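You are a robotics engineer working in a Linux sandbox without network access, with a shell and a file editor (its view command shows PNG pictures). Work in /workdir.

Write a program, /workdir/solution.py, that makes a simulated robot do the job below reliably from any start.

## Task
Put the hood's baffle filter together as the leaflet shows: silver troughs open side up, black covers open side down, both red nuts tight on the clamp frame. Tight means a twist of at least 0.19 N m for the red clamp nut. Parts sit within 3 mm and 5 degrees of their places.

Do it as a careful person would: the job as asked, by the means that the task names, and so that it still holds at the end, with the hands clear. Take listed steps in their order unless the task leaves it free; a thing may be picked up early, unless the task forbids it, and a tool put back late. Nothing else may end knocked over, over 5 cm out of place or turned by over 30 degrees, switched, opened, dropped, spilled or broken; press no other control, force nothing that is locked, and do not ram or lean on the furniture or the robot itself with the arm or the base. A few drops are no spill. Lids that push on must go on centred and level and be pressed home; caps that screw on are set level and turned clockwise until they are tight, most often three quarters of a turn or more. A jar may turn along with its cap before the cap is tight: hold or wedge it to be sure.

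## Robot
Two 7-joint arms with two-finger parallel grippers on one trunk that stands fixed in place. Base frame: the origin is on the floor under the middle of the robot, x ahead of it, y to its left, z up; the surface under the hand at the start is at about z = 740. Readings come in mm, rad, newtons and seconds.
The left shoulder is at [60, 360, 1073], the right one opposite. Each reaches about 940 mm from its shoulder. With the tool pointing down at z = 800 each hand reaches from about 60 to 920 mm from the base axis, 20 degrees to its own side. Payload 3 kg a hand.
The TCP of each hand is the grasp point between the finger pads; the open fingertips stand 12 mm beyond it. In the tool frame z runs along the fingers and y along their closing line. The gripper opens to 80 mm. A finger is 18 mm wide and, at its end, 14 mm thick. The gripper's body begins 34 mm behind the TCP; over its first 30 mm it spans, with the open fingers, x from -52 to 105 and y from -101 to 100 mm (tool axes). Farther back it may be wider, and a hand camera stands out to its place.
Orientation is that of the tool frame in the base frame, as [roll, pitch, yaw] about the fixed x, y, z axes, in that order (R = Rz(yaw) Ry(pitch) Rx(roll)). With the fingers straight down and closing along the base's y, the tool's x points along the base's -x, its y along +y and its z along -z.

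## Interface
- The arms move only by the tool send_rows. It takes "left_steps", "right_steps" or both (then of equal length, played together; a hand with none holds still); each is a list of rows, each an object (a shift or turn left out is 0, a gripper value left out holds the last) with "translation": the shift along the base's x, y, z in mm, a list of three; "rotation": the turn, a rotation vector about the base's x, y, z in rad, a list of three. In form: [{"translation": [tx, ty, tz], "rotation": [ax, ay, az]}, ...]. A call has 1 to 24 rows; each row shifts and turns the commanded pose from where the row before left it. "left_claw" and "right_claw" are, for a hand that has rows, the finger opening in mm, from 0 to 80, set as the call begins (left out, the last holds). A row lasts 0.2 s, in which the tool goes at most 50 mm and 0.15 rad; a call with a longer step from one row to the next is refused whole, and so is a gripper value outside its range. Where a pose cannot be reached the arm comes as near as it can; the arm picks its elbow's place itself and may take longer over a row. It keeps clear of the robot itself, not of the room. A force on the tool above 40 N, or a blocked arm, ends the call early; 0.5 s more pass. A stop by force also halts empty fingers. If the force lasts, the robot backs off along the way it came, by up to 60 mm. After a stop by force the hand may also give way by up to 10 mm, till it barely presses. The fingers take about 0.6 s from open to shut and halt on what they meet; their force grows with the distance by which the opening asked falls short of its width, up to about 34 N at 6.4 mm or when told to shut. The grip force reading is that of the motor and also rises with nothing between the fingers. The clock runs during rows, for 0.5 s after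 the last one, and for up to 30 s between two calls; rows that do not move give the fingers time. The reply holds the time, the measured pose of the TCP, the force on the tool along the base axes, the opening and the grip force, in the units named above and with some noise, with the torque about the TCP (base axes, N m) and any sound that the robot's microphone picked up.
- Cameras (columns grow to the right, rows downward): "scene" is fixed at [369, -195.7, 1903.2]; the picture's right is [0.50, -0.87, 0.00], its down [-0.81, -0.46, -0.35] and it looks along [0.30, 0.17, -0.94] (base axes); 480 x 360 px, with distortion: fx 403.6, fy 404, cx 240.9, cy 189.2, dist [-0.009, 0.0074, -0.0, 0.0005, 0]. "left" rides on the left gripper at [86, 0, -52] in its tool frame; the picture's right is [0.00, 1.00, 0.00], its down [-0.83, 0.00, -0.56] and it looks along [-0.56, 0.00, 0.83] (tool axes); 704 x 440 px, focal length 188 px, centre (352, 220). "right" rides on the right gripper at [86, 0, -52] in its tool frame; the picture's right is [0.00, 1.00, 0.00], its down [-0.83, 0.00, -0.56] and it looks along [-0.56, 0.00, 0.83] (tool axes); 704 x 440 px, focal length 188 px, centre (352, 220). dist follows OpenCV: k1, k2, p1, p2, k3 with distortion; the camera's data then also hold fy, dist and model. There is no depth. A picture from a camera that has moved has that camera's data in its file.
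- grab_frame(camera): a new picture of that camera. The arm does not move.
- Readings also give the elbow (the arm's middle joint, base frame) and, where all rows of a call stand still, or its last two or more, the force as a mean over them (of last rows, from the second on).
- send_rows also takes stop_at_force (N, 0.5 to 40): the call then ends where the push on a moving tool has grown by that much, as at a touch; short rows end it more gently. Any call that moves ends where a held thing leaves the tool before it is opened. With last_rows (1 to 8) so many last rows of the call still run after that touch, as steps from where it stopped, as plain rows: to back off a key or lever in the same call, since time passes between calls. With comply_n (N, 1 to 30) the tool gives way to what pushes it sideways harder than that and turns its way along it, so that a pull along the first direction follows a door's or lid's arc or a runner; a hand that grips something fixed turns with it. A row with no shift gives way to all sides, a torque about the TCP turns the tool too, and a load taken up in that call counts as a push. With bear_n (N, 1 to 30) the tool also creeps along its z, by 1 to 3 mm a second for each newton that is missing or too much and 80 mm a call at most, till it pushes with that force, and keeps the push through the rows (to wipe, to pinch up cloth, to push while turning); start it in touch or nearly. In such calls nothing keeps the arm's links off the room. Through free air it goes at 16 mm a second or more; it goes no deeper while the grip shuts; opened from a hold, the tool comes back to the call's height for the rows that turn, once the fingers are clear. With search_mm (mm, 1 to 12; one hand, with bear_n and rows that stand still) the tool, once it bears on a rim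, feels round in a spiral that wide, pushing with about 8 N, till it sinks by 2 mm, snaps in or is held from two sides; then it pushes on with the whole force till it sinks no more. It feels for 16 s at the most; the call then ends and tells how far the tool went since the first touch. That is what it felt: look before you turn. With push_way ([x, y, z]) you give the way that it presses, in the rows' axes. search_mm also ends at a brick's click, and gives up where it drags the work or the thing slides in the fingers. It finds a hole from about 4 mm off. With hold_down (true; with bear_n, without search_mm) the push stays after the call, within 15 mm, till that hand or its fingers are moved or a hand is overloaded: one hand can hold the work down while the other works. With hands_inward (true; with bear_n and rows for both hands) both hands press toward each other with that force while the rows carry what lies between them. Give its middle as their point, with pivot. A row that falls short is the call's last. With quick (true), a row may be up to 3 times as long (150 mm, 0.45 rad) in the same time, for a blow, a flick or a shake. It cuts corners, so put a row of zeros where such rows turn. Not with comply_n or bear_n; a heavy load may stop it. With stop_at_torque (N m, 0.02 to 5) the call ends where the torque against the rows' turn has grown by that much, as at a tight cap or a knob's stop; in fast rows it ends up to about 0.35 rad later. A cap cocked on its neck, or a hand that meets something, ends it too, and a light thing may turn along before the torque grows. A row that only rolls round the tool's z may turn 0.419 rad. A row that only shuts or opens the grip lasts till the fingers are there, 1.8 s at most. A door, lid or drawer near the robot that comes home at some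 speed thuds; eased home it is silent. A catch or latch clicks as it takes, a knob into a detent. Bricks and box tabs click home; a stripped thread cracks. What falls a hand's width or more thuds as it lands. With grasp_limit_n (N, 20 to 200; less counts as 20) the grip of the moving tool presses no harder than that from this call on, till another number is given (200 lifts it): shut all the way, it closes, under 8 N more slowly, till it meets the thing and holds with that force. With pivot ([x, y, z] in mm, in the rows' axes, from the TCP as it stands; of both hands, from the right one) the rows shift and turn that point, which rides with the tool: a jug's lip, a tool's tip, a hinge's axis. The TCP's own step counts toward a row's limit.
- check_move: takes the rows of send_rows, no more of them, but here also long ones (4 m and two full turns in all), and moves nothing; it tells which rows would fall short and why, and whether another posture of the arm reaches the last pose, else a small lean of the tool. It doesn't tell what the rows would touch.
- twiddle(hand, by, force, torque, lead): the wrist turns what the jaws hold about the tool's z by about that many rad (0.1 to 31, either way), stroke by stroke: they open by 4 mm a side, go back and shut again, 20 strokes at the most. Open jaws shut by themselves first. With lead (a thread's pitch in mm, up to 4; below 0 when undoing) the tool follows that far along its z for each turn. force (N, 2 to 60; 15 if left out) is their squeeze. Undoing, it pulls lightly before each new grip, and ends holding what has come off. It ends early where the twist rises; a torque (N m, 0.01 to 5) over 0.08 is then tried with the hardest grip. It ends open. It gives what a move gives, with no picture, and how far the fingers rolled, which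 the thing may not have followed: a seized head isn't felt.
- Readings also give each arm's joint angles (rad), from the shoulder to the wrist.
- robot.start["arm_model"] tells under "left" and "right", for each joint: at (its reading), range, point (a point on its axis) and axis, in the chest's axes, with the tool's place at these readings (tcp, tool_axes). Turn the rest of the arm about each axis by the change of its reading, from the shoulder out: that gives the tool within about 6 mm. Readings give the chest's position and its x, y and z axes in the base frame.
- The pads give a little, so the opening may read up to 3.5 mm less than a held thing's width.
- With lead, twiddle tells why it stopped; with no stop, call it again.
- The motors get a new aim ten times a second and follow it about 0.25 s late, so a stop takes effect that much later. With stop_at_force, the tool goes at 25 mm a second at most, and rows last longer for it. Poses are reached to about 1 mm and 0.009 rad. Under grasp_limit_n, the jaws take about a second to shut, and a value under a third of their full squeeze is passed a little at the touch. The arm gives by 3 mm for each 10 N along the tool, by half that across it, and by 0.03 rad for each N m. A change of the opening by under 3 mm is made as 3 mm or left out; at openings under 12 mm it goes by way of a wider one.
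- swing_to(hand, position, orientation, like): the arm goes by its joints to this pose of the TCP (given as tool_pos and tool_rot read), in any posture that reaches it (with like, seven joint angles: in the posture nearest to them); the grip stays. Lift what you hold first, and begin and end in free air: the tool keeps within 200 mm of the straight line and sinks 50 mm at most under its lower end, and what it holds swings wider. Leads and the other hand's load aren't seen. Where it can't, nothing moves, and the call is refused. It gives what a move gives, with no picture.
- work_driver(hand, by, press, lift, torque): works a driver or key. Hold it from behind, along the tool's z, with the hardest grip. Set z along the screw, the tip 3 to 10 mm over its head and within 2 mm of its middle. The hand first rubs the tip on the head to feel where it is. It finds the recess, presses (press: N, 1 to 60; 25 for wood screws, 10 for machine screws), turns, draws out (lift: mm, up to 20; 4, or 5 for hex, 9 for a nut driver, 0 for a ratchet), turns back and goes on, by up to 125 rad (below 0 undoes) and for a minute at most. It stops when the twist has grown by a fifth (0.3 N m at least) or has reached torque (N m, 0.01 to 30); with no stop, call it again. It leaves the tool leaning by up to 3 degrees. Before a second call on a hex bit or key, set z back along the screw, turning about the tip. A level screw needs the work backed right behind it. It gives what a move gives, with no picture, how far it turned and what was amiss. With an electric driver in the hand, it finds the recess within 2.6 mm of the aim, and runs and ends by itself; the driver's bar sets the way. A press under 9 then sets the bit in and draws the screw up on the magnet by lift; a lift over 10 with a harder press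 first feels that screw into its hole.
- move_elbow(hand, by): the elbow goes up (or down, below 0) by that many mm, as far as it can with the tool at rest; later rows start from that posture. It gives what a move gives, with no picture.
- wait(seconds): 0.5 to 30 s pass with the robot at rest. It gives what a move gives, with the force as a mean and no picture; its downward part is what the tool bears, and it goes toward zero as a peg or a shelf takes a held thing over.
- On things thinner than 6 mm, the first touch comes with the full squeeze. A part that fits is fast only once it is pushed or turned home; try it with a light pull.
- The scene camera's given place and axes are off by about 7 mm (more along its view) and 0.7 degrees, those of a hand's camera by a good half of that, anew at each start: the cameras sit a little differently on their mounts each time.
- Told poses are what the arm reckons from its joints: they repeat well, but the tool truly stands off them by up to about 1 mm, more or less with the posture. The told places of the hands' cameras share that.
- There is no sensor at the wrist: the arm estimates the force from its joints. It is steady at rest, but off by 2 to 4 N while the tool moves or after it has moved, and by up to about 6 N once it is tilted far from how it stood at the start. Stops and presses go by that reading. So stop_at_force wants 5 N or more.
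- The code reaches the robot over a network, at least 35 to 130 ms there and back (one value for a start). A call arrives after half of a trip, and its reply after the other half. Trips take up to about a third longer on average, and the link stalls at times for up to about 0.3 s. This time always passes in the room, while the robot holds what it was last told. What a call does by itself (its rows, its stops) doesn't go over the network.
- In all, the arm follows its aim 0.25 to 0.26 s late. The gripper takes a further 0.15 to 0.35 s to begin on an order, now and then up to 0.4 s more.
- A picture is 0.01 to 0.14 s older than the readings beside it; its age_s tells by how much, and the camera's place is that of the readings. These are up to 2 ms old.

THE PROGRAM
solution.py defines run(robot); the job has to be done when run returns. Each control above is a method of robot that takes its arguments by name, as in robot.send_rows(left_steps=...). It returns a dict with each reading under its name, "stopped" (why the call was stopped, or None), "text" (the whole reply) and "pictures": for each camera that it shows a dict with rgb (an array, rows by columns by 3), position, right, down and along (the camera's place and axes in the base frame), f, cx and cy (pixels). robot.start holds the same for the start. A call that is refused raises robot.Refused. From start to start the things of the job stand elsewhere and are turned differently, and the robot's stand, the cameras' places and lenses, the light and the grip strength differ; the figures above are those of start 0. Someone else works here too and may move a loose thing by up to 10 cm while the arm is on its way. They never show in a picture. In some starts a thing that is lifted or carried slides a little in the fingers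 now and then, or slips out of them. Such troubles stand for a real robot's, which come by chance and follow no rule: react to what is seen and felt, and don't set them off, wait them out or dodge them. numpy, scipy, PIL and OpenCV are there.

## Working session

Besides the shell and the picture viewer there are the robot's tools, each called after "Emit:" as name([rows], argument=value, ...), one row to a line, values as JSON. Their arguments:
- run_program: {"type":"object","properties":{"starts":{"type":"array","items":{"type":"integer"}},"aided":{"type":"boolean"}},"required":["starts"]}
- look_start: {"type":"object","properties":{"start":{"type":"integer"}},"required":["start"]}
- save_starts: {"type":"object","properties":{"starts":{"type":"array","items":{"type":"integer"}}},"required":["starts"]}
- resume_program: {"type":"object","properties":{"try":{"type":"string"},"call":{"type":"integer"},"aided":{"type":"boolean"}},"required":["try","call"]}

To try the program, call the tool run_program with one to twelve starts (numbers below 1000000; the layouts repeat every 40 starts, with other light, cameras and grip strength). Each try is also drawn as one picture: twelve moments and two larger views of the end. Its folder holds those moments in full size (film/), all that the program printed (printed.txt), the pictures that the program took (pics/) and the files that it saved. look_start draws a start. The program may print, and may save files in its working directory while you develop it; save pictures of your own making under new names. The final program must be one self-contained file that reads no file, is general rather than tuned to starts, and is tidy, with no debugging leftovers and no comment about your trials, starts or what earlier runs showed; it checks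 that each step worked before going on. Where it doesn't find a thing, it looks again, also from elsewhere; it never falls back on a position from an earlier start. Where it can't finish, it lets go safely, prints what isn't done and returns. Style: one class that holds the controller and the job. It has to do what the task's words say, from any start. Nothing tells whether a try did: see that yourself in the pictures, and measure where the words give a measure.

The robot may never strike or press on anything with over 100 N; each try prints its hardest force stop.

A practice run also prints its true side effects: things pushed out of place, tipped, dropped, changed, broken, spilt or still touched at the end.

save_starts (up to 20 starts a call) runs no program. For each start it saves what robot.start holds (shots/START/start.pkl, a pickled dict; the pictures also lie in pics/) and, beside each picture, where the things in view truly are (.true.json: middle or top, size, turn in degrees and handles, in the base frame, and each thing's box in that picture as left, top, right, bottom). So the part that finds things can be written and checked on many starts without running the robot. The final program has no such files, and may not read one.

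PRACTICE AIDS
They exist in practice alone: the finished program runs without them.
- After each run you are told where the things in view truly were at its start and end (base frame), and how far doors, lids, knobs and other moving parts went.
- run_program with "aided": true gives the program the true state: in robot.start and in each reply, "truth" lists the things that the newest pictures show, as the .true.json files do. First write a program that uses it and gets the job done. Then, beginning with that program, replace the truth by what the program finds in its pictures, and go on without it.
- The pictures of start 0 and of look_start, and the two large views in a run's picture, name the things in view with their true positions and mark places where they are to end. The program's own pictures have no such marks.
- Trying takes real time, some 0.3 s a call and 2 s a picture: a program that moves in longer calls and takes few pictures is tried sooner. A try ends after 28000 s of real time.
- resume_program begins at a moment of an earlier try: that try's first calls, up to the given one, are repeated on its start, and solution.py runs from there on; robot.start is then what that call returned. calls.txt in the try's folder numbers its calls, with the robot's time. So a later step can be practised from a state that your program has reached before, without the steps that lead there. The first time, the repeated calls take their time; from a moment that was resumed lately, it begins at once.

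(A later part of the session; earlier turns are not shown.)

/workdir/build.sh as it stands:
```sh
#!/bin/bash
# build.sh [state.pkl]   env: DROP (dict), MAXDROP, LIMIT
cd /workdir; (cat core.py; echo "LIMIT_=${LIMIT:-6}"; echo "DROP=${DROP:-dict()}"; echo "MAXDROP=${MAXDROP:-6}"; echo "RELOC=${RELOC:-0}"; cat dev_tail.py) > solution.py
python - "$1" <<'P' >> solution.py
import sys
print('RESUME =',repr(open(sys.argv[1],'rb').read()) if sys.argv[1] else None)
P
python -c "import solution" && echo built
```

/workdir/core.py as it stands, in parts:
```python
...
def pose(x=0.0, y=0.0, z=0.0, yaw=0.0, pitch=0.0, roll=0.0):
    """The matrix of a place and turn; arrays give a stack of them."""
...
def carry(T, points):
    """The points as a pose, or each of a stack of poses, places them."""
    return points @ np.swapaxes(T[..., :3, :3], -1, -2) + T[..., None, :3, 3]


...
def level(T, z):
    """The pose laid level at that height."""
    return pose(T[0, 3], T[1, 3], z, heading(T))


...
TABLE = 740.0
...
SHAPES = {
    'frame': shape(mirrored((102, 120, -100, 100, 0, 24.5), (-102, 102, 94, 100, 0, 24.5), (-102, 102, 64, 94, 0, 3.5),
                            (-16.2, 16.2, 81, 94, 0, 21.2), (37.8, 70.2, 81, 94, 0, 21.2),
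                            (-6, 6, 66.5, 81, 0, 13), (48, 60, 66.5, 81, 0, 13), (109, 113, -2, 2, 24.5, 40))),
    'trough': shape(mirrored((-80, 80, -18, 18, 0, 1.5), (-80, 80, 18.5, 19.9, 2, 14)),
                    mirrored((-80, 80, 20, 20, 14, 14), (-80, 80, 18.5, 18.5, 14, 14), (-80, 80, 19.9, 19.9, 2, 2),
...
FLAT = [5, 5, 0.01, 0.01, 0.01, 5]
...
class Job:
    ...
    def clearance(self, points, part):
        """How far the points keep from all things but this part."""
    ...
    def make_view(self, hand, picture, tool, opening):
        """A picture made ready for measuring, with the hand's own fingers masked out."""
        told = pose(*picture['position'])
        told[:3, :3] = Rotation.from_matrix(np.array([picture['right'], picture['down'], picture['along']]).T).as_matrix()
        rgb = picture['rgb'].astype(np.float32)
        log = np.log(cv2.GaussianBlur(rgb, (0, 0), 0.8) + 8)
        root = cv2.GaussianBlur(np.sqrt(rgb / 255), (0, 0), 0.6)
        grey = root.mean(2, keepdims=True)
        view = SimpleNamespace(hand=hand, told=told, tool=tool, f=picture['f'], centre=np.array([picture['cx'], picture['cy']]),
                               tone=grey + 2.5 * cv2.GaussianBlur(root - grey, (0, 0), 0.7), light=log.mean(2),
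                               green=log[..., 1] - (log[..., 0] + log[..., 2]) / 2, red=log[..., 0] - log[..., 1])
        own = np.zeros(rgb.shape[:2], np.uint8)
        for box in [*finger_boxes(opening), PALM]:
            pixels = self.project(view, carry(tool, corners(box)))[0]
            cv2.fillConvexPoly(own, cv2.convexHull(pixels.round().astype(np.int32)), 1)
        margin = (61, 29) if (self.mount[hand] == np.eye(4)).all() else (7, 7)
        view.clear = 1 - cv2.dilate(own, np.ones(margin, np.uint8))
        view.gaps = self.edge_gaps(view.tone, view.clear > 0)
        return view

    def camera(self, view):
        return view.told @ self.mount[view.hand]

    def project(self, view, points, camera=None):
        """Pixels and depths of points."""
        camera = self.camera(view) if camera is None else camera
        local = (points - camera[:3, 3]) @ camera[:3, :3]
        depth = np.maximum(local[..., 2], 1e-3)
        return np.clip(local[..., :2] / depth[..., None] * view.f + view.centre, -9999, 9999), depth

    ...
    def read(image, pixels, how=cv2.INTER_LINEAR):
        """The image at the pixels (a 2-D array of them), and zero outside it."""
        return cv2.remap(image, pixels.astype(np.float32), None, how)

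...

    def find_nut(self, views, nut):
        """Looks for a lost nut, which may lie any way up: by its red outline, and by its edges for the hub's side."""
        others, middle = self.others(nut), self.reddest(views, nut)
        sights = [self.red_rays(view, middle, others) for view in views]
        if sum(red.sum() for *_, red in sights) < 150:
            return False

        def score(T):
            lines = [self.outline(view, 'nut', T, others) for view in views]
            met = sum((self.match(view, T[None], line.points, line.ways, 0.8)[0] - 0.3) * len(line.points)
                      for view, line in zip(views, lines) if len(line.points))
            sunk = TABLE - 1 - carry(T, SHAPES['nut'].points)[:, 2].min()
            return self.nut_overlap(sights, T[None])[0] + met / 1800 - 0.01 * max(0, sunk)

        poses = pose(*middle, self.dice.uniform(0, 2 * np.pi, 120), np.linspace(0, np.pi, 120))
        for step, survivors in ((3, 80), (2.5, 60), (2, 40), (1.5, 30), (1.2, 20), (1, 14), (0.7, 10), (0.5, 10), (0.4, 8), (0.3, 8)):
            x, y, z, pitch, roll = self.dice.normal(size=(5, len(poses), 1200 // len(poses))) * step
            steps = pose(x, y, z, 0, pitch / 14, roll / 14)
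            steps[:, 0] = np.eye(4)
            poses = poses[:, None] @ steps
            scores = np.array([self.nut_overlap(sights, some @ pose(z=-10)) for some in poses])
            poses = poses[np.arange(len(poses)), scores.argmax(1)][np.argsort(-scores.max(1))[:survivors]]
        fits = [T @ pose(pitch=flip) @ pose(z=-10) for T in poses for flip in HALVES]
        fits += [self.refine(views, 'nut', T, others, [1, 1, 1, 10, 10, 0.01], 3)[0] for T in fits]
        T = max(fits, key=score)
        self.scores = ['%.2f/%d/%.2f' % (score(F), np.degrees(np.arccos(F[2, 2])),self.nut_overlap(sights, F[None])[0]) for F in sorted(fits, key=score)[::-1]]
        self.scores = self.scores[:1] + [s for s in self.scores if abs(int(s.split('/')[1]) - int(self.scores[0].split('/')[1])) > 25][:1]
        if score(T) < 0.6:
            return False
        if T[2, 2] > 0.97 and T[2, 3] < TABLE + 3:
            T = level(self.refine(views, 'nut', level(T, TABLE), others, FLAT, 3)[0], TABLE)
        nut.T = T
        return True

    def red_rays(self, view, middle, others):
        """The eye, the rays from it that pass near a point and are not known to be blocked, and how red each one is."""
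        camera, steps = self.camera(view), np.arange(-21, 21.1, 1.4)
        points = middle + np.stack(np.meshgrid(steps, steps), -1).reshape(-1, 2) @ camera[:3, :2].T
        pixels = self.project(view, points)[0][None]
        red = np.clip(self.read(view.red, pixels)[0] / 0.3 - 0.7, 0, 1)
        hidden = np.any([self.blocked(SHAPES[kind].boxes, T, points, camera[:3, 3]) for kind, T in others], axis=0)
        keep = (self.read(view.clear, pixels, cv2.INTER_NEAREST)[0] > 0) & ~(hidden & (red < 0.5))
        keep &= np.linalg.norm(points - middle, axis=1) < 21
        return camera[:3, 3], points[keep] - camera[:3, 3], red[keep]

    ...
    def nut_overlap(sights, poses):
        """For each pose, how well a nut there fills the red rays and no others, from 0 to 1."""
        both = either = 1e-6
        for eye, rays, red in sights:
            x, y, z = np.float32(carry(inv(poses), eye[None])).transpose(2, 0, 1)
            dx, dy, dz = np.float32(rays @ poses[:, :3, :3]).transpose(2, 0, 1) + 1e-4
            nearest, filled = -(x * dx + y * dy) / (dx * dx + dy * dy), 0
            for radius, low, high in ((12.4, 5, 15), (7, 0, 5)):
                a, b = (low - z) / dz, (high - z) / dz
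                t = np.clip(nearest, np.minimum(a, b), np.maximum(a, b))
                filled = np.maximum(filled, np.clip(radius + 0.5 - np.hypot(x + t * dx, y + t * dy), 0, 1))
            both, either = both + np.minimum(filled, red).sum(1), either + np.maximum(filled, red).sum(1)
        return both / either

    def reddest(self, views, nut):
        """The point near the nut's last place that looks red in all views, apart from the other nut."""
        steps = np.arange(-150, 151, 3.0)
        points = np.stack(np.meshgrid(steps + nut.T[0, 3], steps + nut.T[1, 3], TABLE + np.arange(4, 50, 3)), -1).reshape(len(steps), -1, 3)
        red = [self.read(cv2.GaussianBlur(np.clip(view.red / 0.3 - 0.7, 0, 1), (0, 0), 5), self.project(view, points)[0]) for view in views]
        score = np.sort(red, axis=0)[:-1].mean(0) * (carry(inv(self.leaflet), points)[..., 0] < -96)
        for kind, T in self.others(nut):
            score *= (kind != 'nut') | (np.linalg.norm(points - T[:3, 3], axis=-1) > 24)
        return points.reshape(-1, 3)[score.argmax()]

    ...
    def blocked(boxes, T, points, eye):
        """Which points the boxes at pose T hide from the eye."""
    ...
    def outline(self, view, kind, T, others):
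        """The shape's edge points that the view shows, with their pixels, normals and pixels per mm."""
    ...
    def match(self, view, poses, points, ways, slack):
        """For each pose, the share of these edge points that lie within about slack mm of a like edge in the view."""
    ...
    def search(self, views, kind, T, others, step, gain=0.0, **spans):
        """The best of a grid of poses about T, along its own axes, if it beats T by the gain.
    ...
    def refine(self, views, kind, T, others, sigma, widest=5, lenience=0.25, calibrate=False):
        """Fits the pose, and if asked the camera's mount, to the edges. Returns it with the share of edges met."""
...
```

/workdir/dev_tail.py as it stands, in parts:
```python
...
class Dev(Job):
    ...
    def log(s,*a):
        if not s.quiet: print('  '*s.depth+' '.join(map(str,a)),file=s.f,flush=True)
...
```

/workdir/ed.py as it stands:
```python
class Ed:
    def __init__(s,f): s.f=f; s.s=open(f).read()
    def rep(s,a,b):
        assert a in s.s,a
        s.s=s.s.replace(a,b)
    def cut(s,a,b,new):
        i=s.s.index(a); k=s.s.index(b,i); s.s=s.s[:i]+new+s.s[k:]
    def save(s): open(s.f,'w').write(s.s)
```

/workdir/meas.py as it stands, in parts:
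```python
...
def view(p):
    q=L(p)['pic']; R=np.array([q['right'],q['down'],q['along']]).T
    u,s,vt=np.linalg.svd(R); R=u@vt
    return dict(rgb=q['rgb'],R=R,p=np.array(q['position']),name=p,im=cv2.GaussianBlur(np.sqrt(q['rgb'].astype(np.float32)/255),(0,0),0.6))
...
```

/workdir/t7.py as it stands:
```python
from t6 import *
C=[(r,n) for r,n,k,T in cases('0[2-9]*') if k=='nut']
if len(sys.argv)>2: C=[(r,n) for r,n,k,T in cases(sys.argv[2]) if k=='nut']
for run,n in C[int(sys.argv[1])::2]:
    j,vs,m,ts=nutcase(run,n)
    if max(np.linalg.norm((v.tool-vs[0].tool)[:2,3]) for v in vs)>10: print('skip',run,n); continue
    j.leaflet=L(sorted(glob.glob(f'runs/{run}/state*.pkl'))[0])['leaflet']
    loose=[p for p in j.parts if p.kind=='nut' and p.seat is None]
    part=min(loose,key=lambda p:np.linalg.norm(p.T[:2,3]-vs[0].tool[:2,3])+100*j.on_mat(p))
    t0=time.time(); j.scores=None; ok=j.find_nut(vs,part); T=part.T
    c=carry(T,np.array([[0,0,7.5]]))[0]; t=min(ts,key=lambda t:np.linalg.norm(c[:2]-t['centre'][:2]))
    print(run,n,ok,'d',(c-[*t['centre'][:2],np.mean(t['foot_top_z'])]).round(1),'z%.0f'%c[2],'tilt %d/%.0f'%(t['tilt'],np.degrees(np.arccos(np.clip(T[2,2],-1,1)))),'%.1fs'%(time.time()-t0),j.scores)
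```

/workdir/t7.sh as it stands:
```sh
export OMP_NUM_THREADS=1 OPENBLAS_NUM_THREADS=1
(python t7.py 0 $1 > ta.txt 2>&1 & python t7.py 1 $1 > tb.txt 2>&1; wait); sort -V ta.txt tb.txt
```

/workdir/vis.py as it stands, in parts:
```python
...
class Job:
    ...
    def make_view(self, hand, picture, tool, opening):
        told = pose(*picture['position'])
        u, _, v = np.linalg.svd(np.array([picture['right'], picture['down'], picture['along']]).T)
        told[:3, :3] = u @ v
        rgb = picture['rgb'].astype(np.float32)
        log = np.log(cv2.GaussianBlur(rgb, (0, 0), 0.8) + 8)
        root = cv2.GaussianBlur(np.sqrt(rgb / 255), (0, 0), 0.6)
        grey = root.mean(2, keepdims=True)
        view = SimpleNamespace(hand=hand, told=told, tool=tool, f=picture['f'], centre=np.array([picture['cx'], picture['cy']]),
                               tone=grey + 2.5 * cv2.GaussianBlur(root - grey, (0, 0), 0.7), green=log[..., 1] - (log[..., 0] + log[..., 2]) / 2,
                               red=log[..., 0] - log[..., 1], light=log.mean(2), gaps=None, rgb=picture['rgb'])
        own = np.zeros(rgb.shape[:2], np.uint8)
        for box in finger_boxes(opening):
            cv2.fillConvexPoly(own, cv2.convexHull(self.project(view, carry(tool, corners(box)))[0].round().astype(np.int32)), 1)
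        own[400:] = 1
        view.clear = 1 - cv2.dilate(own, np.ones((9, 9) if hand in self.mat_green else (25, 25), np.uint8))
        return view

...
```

View /workdir/v/a.png

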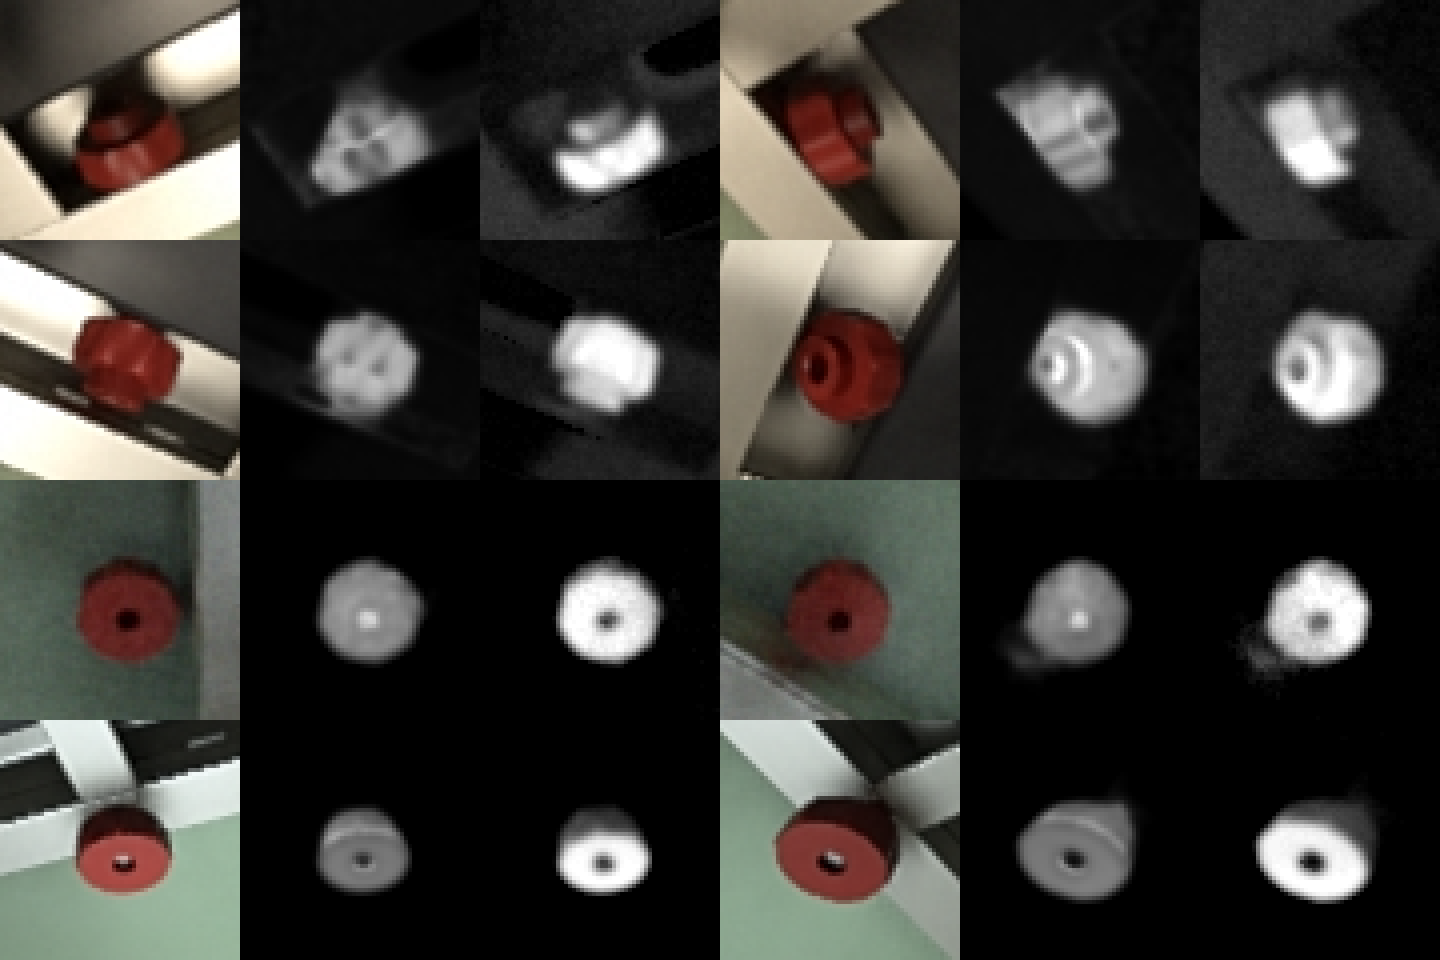

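```bash
cd /workdir && python - <<'P'
from ed import Ed
e=Ed('core.py')
e.rep("""        red = np.clip(self.read(view.red, pixels)[0] / 0.3 - 0.7, 0, 1)
        hidden = np.any([self.blocked(SHAPES[kind].boxes, T, points, camera[:3, 3]) for kind, T in others], axis=0)
        keep = (self.read(view.clear, pixels, cv2.INTER_NEAREST)[0] > 0) & ~(hidden & (red < 0.5))
        keep &= np.linalg.norm(points - middle, axis=1) < 21
""","""        hue, glow = self.read(view.red, pixels)[0], self.read(view.glow, pixels)[0]
        red = (hue > 0.45) & (glow > 0.5 * glow.max())
        hidden = np.any([self.blocked(SHAPES[kind].boxes, T, points, camera[:3, 3]) for kind, T in others], axis=0)
        keep = (red | (hue < 0.35) & ~hidden) & (self.read(view.clear, pixels, cv2.INTER_NEAREST)[0] > 0)
""")
e.rep("red=log[..., 0] - log[..., 1])","red=log[..., 0] - log[..., 1],\n                               glow=rgb[..., 0] - rgb[..., 1])")
e.rep("both = either = 1e-6","wrong = 0")
e.rep("""            both, either = both + np.minimum(filled, red).sum(1), either + np.maximum(filled, red).sum(1)
        return both / either""","""            wrong += abs(filled - red).sum(1)
        return 1 - wrong / sum(red.sum() for *_, red in sights)""")
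e.rep("""            sunk = TABLE - 1 - carry(T, SHAPES['nut'].points)[:, 2].min()
            return self.nut_overlap(sights, T[None])[0] + met / 1800 - 0.01 * max(0, sunk)
""","""            points = carry(T, SHAPES['nut'].points)
            sunk = -min(points[:, 2].min() - TABLE, self.clearance(points, nut))
            return self.nut_overlap(sights, T[None])[0] + met / 1000 - 0.02 * max(0, sunk - 1)
""")
e.rep("""        fits += [self.refine(views, 'nut', T, others, [1, 1, 1, 10, 10, 0.01], 3)[0] for T in fits]
""","""        fits = [self.search(views, 'nut', T, others, 0.8, x=1.6, y=1.6, z=1.6, pitch=1.6, roll=1.6) for T in fits]
        fits = [self.refine(views, 'nut', T, others, [2, 2, 2, 30, 30, 0.01], 3)[0] for T in fits]
""")
e.save()
P
bash t7.sh | cut -c1-130
```

```text
024_start8 470 True d [-0.5  0.2  0.2] z778 tilt 23/22 4.8s ['1.18/22/0.91', '1.10/156/0.91']
024_start8 587 True d [-0.3 -0.1  0. ] z748 tilt 0/0 4.9s ['1.22/0/0.88', '1.10/161/0.90']
024_start8 611 True d [-0.1 -0.7  0. ] z748 tilt 0/0 5.2s ['1.21/1/0.88', '1.09/165/0.89']
024_start11 411 True d [1.  1.6 0.4] z748 tilt 0/17 4.6s ['1.08/17/0.86', '1.01/142/0.88']
024_start11 438 True d [1.2 1.4 0. ] z748 tilt 0/0 4.5s ['1.13/10/0.87', '1.04/40/0.88']
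024_start11 574 True d [0.6 1.8 0.7] z776 tilt 0/6 4.5s ['1.18/5/0.92', '1.09/173/0.92']
024_start11 599 True d [ 1.6 -0.1 -4. ] z744 tilt 180/32 4.5s ['0.88/31/0.81', '0.88/144/0.83']
024_start12 537 True d [-0.   0.2  0. ] z748 tilt 0/0 4.6s ['1.14/7/0.84', '1.02/153/0.89']
024_start12 569 True d [-1.5 -0.6  5.3] z753 tilt 0/132 4.5s ['1.00/131/0.90', '0.99/46/0.87']
024_start12 594 True d [-0.8 -0.9  0.9] z748 tilt 0/18 4.9s ['1.08/18/0.88', '1.02/145/0.93']
024_start12 619 True d [ 1.1 -0.8  0. ] z748 tilt 0/0 4.8s ['1.22/3/0.91', '1.06/157/0.93']
024_start13 536 True d [ 0.3 -0.6  0. ] z748 tilt 0/0 5.2s ['1.17/6/0.86', '1.04/154/0.90']
024_start13 572 True d [ 0.2 -0.8  0.4] z782 tilt 0/1 5.1s ['1.20/0/0.92', '1.13/176/0.92']
025_start4 376 True d [-0.5 -0.5  0.2] z760 tilt 90/89 4.5s ['0.97/88/0.84', '0.81/39/0.78']
025_start4 401 True d [ 0.6 -0.8  0. ] z760 tilt 90/88 3.1s ['1.04/87/0.87', '0.79/32/0.85']
025_start4 427 True d [-2.1 -4.5  3.6] z764 tilt 90/35 1.8s ['0.91/35/0.90', '0.90/140/0.88']
025_start4 462 True d [ 0.1 -3.9  5. ] z765 tilt 90/44 3.0s ['0.94/43/0.93', '0.87/145/0.93']
025_start4 487 True d [-2.2 -4.6 -0.4] z760 tilt 90/71 2.9s ['0.98/71/0.91', '0.92/27/0.95']
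025_start4 513 True d [ 0.4 -3.9  5.7] z766 tilt 90/136 4.2s ['0.85/135/0.83', '0.81/41/0.83']
025_start4 539 True d [-0.7 -6.   5.2] z765 tilt 90/143 3.4s ['0.82/142/0.85', '0.81/37/0.84']
025_start4 566 True d [-0.8 -1.5  0.2] z760 tilt 90/84 4.5s ['1.04/83/0.91', '0.83/134/0.83']
025_start4 592 True d [ 0.4 -5.2  4.9] z765 tilt 90/146 2.0s ['0.96/145/0.95', '0.90/54/0.88']
026_start15 760 True d [ 0.2  0.1 -0.3] z775 tilt 0/2 5.3s ['1.15/2/0.89', '1.07/167/0.90']
026_start19 442 True d [-1.  -0.2 -2.5] z745 tilt 180/25 5.4s ['0.90/24/0.83', '0.90/158/0.83']
026_start19 600 True d [-0.2 -0.4  0.7] z762 tilt 122/122 3.6s ['0.89/121/0.98', '0.82/50/0.94']
026_start19 626 True d [-0.1  0.2  0. ] z776 tilt 0/1 5.4s ['1.01/0/0.74', '0.95/177/0.75']
026_start19 651 True d [-1.1 -0.4  0.1] z762 tilt 122/120 4.7s ['1.02/119/0.85', '0.92/60/0.81']
026_start19 678 True d [-1.  0. -0.] z761 tilt 122/120 4.7s ['1.06/119/0.90', '0.97/56/0.87']
026_start19 716 True d [-3.1  2.3  0.8] z762 tilt 122/127 3.9s ['0.97/126/0.92', '0.96/51/0.90']
034_start11 12 True d [ 1.9  1.7 -0.2] z747 tilt 180/151 5.4s ['0.90/151/0.83', '0.89/27/0.82']
034_start11 51 True d [0.8 0.5 0. ] z748 tilt 0/0 4.9s ['1.15/1/0.82', '1.03/164/0.85']
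036_start4 10 True d [-1.  -5.7  3.3] z763 tilt 90/144 3.9s ['0.83/143/0.87', '0.82/30/0.87']
036_start4 24 True d [-2.5 -2.7  4.3] z764 tilt 90/65 4.5s ['0.92/65/0.87', '0.84/37/0.86']
036_start4 47 True d [ 0.6 -0.5  0.7] z761 tilt 90/90 3.7s ['1.01/90/0.89', '0.82/125/0.84']
036_start4 90 True d [ 0.9 -0.4  0.6] z760 tilt 60/62 4.6s ['1.12/61/0.93', '1.01/118/0.88']
036_start4 153 True d [ 0.4 -0.6  0.2] z760 tilt 90/92 4.1s ['0.94/91/0.89']
036_start4 188 True d [-0.1 -0.5  0.3] z760 tilt 90/92 4.7s ['1.02/92/0.87']
036_start4 211 True d [ 1.1 -1.   0.1] z760 tilt 90/92 4.2s ['0.99/91/0.88']
036_start4 257 True d [1.  0.1 1.6] z761 tilt 90/91 3.9s ['1.03/90/0.92']
036_start4 290 True d [-0.4 -0.8  0.1] z762 tilt 119/117 4.9s ['1.02/117/0.90', '0.74/62/0.69']
036_start4 319 True d [-0.9 -0.4  0.4] z762 tilt 119/116 4.5s ['1.05/116/0.93', '0.79/58/0.78']
036_start4 352 True d [-1.4 -1.   1.2] z762 tilt 131/132 4.5s ['1.11/132/0.93', '1.00/33/0.88']
036_start4 375 True d [ 0.1 -0.9  1.6] z763 tilt 131/130 4.1s ['1.13/130/0.94', '1.04/44/0.91']
036_start4 420 True d [0.7 0.  1. ] z762 tilt 131/128 4.0s ['1.13/127/0.94', '1.04/52/0.91']
036_start4 444 True d [ 2.1  3.3 -2.4] z759 tilt 131/47 3.9s ['1.06/46/0.93', '1.04/20/0.93']
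```

```bash
cd /workdir && python - <<'P'
from ed import Ed
e=Ed('core.py')
e.cut("    def find_nut(self, views, nut):","    def reddest(self",'''    def find_nut(self, views, nut):
        """Looks for a lost nut, which may lie any way up. The best pose meets the edges and fills what is red, and no more."""
        form, others, middle = SHAPES['nut'], self.others(nut), self.reddest(views, nut)
        sights = [self.red_rays(view, middle, others) for view in views]
        count = sum(len(red) for _, red, _ in sights)
        if count < 150:
            return False

        def score(T):
            lines = [self.outline(view, 'nut', T, others) for view in views]
            met = sum((self.match(view, T[None], line.points, line.ways, 0.8)[0] - 0.3) * len(line.points)
                      for view, line in zip(views, lines) if len(line.points))
            filled = sum(self.blocked(form.boxes + [[-1], [1]], T, red, eye).sum() - self.blocked(form.boxes, T, other, eye).sum()
                         for eye, red, other in sights)
            points = carry(T, form.points)
            sunk = -min(points[:, 2].min() - TABLE, self.clearance(points, nut))
            return filled / count + met / 1000 - 0.02 * max(0, sunk - 1)

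        def fit(T):
            T = self.search(views, 'nut', T, others, 0.8, x=2, y=2, z=2)
            return self.refine(views, 'nut', T, others, [3, 3, 3, 30, 30, 0.01], 3)[0]

        ways = [(2 * np.pi * k / n, tilt) for tilt in np.radians(np.arange(0, 181, 22.5))
                for n in [1 + int(14 * np.sin(tilt))] for k in range(n)]
        rough = [self.search(views, 'nut', pose(*middle, *way) @ pose(z=-9), others, 2, x=6, y=6, z=6) for way in ways]
        fits = [fit(T) for T in sorted(rough, key=score)[-12:]]
        fits += [fit(T @ pose(z=20, pitch=np.pi)) for T in sorted(fits, key=score)[-4:]]
        T = max(fits, key=score)
        self.scores = ['%.2f/%d' % (score(F), np.degrees(np.arccos(F[2, 2]))) for F in sorted(fits, key=score)[::-1]]
        self.scores = self.scores[:1] + [s for s in self.scores if abs(int(s.split('/')[1]) - int(self.scores[0].split('/')[1])) > 25][:1]
        if score(T) < 0.6:
            return False
        if T[2, 2] > 0.97 and T[2, 3] < TABLE + 3:
            T = level(self.refine(views, 'nut', level(T, TABLE), others, FLAT, 3)[0], TABLE)
        nut.T = T
        return True

    def red_rays(self, view, middle, others):
        """The eye, and the ends of its rays past a point: those that are surely red, and those that are surely not."""
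        camera, steps = self.camera(view), np.arange(-21, 21.1, 1.4)
        eye, points = camera[:3, 3], middle + np.stack(np.meshgrid(steps, steps), -1).reshape(-1, 2) @ camera[:3, :2].T
        pixels = self.project(view, points)[0][None]
        hue, glow, clear = (self.read(image, pixels)[0] for image in (view.red, view.glow, view.clear))
        hidden = np.any([self.blocked(SHAPES[kind].boxes, T, points, eye) for kind, T in others], axis=0)
        ends = eye + 1.3 * (points - eye)
        return eye, ends[(clear > 0) & (hue > 0.45) & (glow > 0.4 * glow.max())], ends[(clear > 0) & (hue < 0.35) & ~hidden]

''')
e.save()
P
bash t7.sh | cut -c1-130
```

```text
024_start8 470 True d [-0.6  0.2  0.1] z778 tilt 23/21 5.1s ['1.26/20', '1.17/156']
024_start8 587 True d [-0.3 -0.1  0. ] z748 tilt 0/0 5.0s ['1.33/1', '1.23/179']
024_start8 611 True d [-0.1 -0.7  0. ] z748 tilt 0/0 5.0s ['1.33/2', '1.23/178']
024_start11 411 True d [1.1 1.  0. ] z748 tilt 0/0 5.4s ['1.26/2', '1.17/175']
024_start11 438 True d [1.2 1.4 0. ] z748 tilt 0/0 5.3s ['1.27/3', '1.18/174']
024_start11 574 True d [0.8 1.8 0.6] z776 tilt 0/6 4.5s ['1.25/5', '1.17/177']
024_start11 599 True d [ 0.7  0.9 -0.3] z747 tilt 180/179 4.3s ['1.28/179', '1.11/2']
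024_start12 537 True d [-0.   0.2  0. ] z748 tilt 0/0 4.2s ['1.32/2', '1.22/177']
024_start12 569 True d [ 0.6 -0.9  0. ] z748 tilt 0/0 4.3s ['1.30/1', '1.22/176']
024_start12 594 True d [ 0.3 -0.8  0. ] z748 tilt 0/0 5.5s ['1.31/2', '1.20/177']
024_start12 619 True d [ 1.1 -0.8  0. ] z748 tilt 0/0 5.5s ['1.30/4', '1.19/176']
024_start13 536 True d [ 0.3 -0.6  0. ] z748 tilt 0/0 5.6s ['1.33/2', '1.23/178']
024_start13 572 True d [ 0.3 -0.8  0.5] z782 tilt 0/1 5.4s ['1.28/1', '1.20/178']
025_start4 376 True d [-0.5 -0.4  0.4] z760 tilt 90/89 4.7s ['1.06/89', '0.92/40']
025_start4 401 True d [ 0.5 -0.6 -0. ] z760 tilt 90/89 4.5s ['1.12/89', '0.93/0']
025_start4 427 True d [-0.6  0.3  1.4] z761 tilt 90/68 2.4s ['0.99/67', '0.99/112']
025_start4 462 True d [ 0.5 -2.6  7. ] z767 tilt 90/42 4.4s ['0.99/42', '0.97/85']
025_start4 487 True d [-1.1 -1.7 -0.5] z760 tilt 90/86 4.5s ['1.05/85', '0.98/44']
025_start4 513 True d [-1.2 -1.3 -0.3] z760 tilt 90/87 4.3s ['1.03/87', '0.97/43']
025_start4 539 True d [ 0.2 -1.1  0.5] z761 tilt 90/88 4.3s ['1.10/88', '0.93/132']
025_start4 566 True d [-0.8 -0.6  0. ] z760 tilt 90/89 4.6s ['1.09/88', '0.95/159']
025_start4 592 True d [-1.6 -5.2  0.6] z761 tilt 90/68 2.6s ['1.00/67', '0.98/112']
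026_start15 760 True d [ 0.2 -0.  -0.2] z775 tilt 0/2 4.7s ['1.25/1', '1.19/176']
026_start19 442 True d [-0.2  0.9 -0.3] z747 tilt 180/179 4.8s ['1.19/179', '1.05/141']
026_start19 600 True d [-0.5  0.2  0.1] z762 tilt 122/118 3.2s ['0.89/118', '0.83/41']
026_start19 626 True d [-0.  0. -0.] z775 tilt 0/1 4.5s ['1.18/0', '1.13/179']
026_start19 651 True d [-1.1 -0.4  0.1] z762 tilt 122/120 4.4s ['1.12/119', '1.01/60']
026_start19 678 True d [-1.  -0.1  0. ] z762 tilt 122/120 4.1s ['1.13/119', '1.03/60']
026_start19 716 True d [-0.9  1.   0.3] z762 tilt 122/119 4.2s ['1.14/118', '1.08/62']
034_start11 12 True d [ 0.7  1.  -0.2] z747 tilt 180/180 4.6s ['1.29/179', '1.12/153']
034_start11 51 True d [0.8 0.5 0. ] z748 tilt 0/0 4.9s ['1.33/0', '1.25/178']
036_start4 10 True d [-1.1 -0.6 -0.1] z760 tilt 90/88 4.3s ['1.05/87', '0.89/45']
036_start4 24 True d [-0.8 -0.9  0.3] z760 tilt 90/88 5.0s ['1.04/87', '0.92/11']
036_start4 47 True d [ 0.5 -0.4  0.5] z761 tilt 90/90 4.4s ['1.04/90', '0.90/16']
036_start4 90 True d [ 0.9 -0.3  0.5] z760 tilt 60/62 5.0s ['1.14/62', '1.08/118']
036_start4 153 True d [ 0.5 -0.6  0. ] z760 tilt 90/91 4.9s ['1.00/91', '0.83/178']
036_start4 188 True d [-0.1 -0.6  0.1] z760 tilt 90/92 4.7s ['1.08/91', '0.83/157']
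036_start4 211 True d [ 1.1 -1.   0. ] z760 tilt 90/92 4.8s ['1.07/91', '0.95/157']
036_start4 257 True d [ 0.6 -1.   0.6] z760 tilt 90/92 4.3s ['1.07/91', '0.99/27']
036_start4 290 True d [-0.9 -1.   0.2] z762 tilt 119/117 5.1s ['1.08/116', '0.89/46']
036_start4 319 True d [-0.3  0.3 -0.1] z761 tilt 119/116 4.0s ['1.05/115', '0.93/46']
036_start4 352 True d [-1.4 -0.9  1.3] z762 tilt 131/133 4.9s ['1.16/132', '1.08/23']
036_start4 375 True d [-0.  -1.   1.8] z763 tilt 131/131 3.4s ['1.18/131', '1.11/16']
036_start4 420 True d [ 0.7 -0.   1.2] z762 tilt 131/130 3.3s ['1.16/130', '1.10/52']
036_start4 444 True d [1.1 0.2 1.5] z763 tilt 131/135 3.8s ['1.14/135', '1.13/18']
```

```bash
cd /workdir && python - <<'P'
from ed import Ed
e=Ed('core.py')
e.cut("        self.scores = ['%.2f","        if score(T) < 0.6","")
e.save()
P
RELOC=1 LIMIT=12 ./build.sh runs/025_start4/state0388.pkl
```

```text
built
```

Emit:
resume_program(try="025_start4", call=388, aided=true)

```text
start 4: the program ran to its end; ended at 1144 s after 326 calls; force stops 0; side effects: none; picture: runs/037_start4/film.png
truly, at the start (base frame, mm): filter frame middle [721.0, 88.0, 760.0], turned 92.0 degrees; silver trough middle [597.0, 330.0, 747.0], turned -70.0 degrees; silver trough middle [749.0, 328.0, 747.0], turned 0.0 degrees; silver trough middle [824.0, 330.0, 747.0], turned 10.0 degrees; silver trough middle [915.0, 288.0, 747.0], turned -1.0 degrees; black cover middle [787.0, 473.0, 747.0], turned -107.0 degrees; black cover middle [803.0, 602.0, 747.0], turned -116.0 degrees; black cover middle [526.0, -117.0, 747.0], turned 114.0 degrees; clamp frame middle [818.0, -193.0, 756.0], turned -98.0 degrees; red clamp nut middle [652.0, -90.0, 747.0], turned 177.0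 degrees; red clamp nut middle [858.0, -435.0, 747.0], turned 167.0 degrees
truly, at the end (base frame, mm): filter frame middle [722.0, 87.0, 760.0], turned 89.0 degrees; silver trough middle [722.0, 6.0, 751.0], turned -91.0 degrees; silver trough middle [722.0, 60.0, 751.0], turned -91.0 degrees; silver trough middle [722.0, 114.0, 751.0], turned -91.0 degrees; silver trough middle [723.0, 168.0, 751.0], turned 89.0 degrees; black cover middle [722.0, 33.0, 758.0], turned -91.0 degrees; black cover middle [722.0, 87.0, 758.0], turned -91.0 degrees; black cover middle [723.0, 141.0, 758.0], turned 89.0 degrees; clamp frame middle [723.0, 87.0, 781.0], turned -91.0 degrees; red clamp nut middle [720.0, -24.0, 776.0], turned 18.0 degrees; red clamp nut middle [724.0, 198.0, 776.0], turned 149.0 degrees
The baffle filter is together and both nuts are tight.
t1144 calls 326 elbow 412 UNSEATED#35 drag#35 UNSEATED#69 down#77 UNSEATED#94 down#205 UNSEATED#222
```

```bash
cd /workdir && cat > nn.sh <<'P'
grep -v "^ *#\|^ *\(frame\|trough\|cover\|clamp\|nut\|mat\) \|fit p.* clamp\|> approach\|UNSEATED\|STROKE\|survey\|changed by as" runs/$1/log.txt | sed 's/ p-\?0.0 r-\?0.0//g; s/TRUE //; s/share /s/; s/ \+/ /g' | cut -c1-170 | sed -n "${2:-1},${3:-60}p"
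P
bash nn.sh 037_start4
```

```text
> locate left
 FALLEN p10 nut True (664.4 3.0 759.8|y91.1 p-87.9 r-3.1) axis 88 d[-0.9 -0.5 0.1] yaw -85.9 tilt 90
 FALLEN p24 nut True (665.0 2.7 760.4|y-96.0 p88.2 r-0.6) axis 88 d[-0.7 -0.8 0.6] yaw 87.0 tilt 90
> drag right nut grip(-24.6 -0.0 10.8|y91.3 p35.4 r-87.8) at(665.0 2.7 760.4|y-96.0 p88.2 r-0.6) shift[25. 1.]
 fit p37 nut (666.9 2.7 758.3|y-96.0 p88.2 r-1.5) s0.78 d[ 1.3 -0.8 -1.5] yaw 87.0 tilt 90
 fit p39 nut (665.2 2.8 760.8|y-96.3 p88.5 r-1.8) s0.83 d[-0.4 -0.7 1. ] yaw 86.7 tilt 90
 > locate right
 FALLEN p57 nut True (679.0 3.5 759.9|y-96.0 p89.3 r-3.6) axis 89 d[ 0.7 -1. -0. ] yaw 86.0 tilt 90
> pick left nut grip(-8.0 -0.3 6.1|y81.5 p-85.2 r-81.4) at(679.0 3.5 759.9|y-96.0 p89.3 r-3.6) goal(558.5 2.1 749.1|y-36.0 p67.3 r4.5)
 fit p71 nut (677.6 3.5 759.2|y-94.1 p88.6 r-1.9) s0.70 d[-0.7 -1. -0.6] yaw 87.9 tilt 90
 fit p73 nut (677.5 2.5 759.2|y-94.1 p88.6 r-2.2) s0.75 d[-0.8 -1.9 -0.6] yaw 87.9 tilt 90
> set_down
 > locate left
 FALLEN p94 nut True (557.1 8.1 740.0|y0.0) axis 0 d[-0.9 -0.9 0.5] yaw -61.0 tilt 0
> pick left nut grip(0.0 -0.0 14.5|y-22.5) at(557.1 8.1 740.0|y0.0)
 fit p96 nut (557.1 7.7 740.0|y0.0) s0.87 d[-0.9 -1.3 0.5] yaw -61.0 tilt 0
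 fit p98 nut (557.0 7.5 740.0|y0.0) s0.82 d[-1. -1.5 0.5] yaw -61.0 tilt 0
 fit p103 held nut (557.2 6.4 808.8|y0.0) s0.88 ch 1.0 d[ 0.2 -1.6 0.3] yaw -60.0 tilt 0
> set_in left nut grip(0.0 -0.0 14.5|y-22.5) at(557.2 6.4 808.8|y0.0) 8
 fit p105 held nut (697.1 -13.9 809.6|y2.1 p0.2 r0.2) s0.91 ch 0.6 d[ 1.1 -1.9 -0.9] yaw -59.9 tilt 0
 fit p109 held nut (725.5 -23.4 784.7|y2.1 p-0.3 r-0.1) s0.90 ch 0.3 d[ 0.5 -1.4 -0.8] yaw -59.9 tilt 0
 > start_nut 8
 > drive left
 fit p114 nut (724.0 -23.4 775.0|y92.2) s0.83 d[-0. -1.4 1.5] yaw 52.2 tilt 0
 fit p120 nut (724.0 -23.5 774.0|y92.2) s0.88 d[-0. -0.5 1.5] yaw 3.2 tilt 0
 fit p125 nut (722.8 -23.1 772.8|y92.2) s0.87 d[-1.2 -0.1 0.3] yaw -45.8 tilt 0
 fit p130 nut (723.7 -23.2 772.3|y92.2) s0.84 d[-0.3 -0.2 0.8] yaw 85.2 tilt 0
 fit p135 nut (723.7 -23.8 771.6|y92.2) s0.85 d[ 0.7 -0.8 1.1] yaw 35.2 tilt 0
 fit p140 nut (724.8 -24.1 771.3|y92.2) s0.82 d[ 0.8 -1.1 1.8] yaw -13.8 tilt 0
 fit p145 nut (723.9 -23.2 769.5|y92.2) s0.84 d[-0.1 -0.2 1. ] yaw -60.8 tilt 0
 fit p157 nut (723.8 -23.1 769.4|y92.2) s0.87 d[-0.2 -1.1 0.9] yaw 66.2 tilt 0
 fit p173 nut (724.6 -23.8 770.5|y92.2) s0.84 d[ 0.6 -1.8 2. ] yaw 69.2 tilt 0
 fit p178 nut (723.4 -23.9 769.8|y92.2) s0.84 d[ 0.4 -0.9 1.3] yaw 70.2 tilt 0
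 fit p191 nut (722.2 -22.7 769.3|y92.2) s0.87 d[-0.8 -0.7 0.8] yaw 72.2 tilt 0
> pick right nut grip(0.0 0.0 16.5|y0.0 p-16.0 r0.0) at(859.0 -437.0 740.0|y0.0) goal(560.0 -160.0 740.0|y0.0)
 fit p198 nut (857.7 -435.5 740.0|y0.0) s0.89 d[-0.3 -0.5 0.5] yaw 13.0 tilt 0
 fit p200 nut (857.9 -435.0 740.0|y0.0) s0.91 d[-0.1 0. 0.5] yaw 13.0 tilt 0
 fit p205 held nut (859.8 -435.1 808.6|y0.0) s0.94 ch 2.0 d[ 1.8 -0.1 0.1] yaw 13.0 tilt 0
> set_down
 > locate right
 FALLEN p222 nut True (558.8 -161.9 740.0|y0.0) axis 0 d[ 0.8 -0.9 0.5] yaw 14.0 tilt 0
> pick left nut grip(0.0 -0.0 14.5|y-45.0) at(558.8 -161.9 740.0|y0.0)
 fit p226 nut (557.8 -162.0 740.0|y0.0) s0.85 d[-0.2 -1. 0.5] yaw 14.0 tilt 0
 fit p228 nut (557.7 -162.1 740.0|y0.0) s0.87 d[-0.3 -1.1 0.5] yaw 14.0 tilt 0
 fit p233 held nut (558.1 -163.7 808.6|y0.0) s0.89 ch 2.0 d[ 0.1 -2.7 0.1] yaw 13.0 tilt 0
> set_in left nut grip(0.0 -0.0 14.5|y-45.0) at(558.1 -163.7 808.6|y0.0) 9
 fit p235 held nut (694.5 212.8 810.8|y22.4 p-0.1 r-0.2) s0.88 ch 0.9 d[ 0.5 -1.2 0.3] yaw 13.4 tilt 0
 fit p240 held nut (721.0 198.9 785.3|y22.4 p0.1 r0.0) s0.93 ch 1.0 d[-0.9 -1.1 0.8] yaw 13.4 tilt 0
 fit p246 held nut (721.2 198.0 785.2|y22.4 p-0.1 r-0.2) s0.92 ch 0.6 d[-0.8 -1. 0.7] yaw 13.4 tilt 0
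 fit p250 held nut (722.5 198.3 784.3|y22.3) s0.93 ch 0.6 d[-0.5 -1.7 0.8] yaw 13.3 tilt 0
 fit p252 held nut (720.7 199.1 785.6|y22.6 p0.0 r-0.2) s0.93 ch 0.9 d[-1.3 -0.9 1.1] yaw 13.6 tilt 0
 fit p254 held nut (722.2 198.2 784.4|y22.2 p-0.3 r-0.0) s0.92 ch 0.6 d[-0.8 -0.8 0.9] yaw 13.2 tilt 0
 > start_nut 9
 >> the left tool went since the first touch: [2.2, 0.4, -0.1]
 > drive left
 fit p260 nut (723.3 199.1 774.3|y89.8) s0.90 d[-1.7 0.1 0.8] yaw 83.8 tilt 0
 fit p267 nut (721.5 199.0 773.1|y89.8) s0.87 d[-1.5 -0. -0.4] yaw 20.8 tilt 0
 fit p272 nut (721.7 199.0 772.4|y89.8) s0.80 d[-2.3 0. -0.1] yaw -43.2 tilt 0
 fit p277 nut (721.3 198.7 771.3|y89.8) s0.81 d[-1.7 -0.3 -0.2] yaw 71.8 tilt 0
 fit p282 nut (723.2 198.1 771.4|y89.8) s0.78 d[-0.8 -0.9 0.9] yaw 9.8 tilt 0
```

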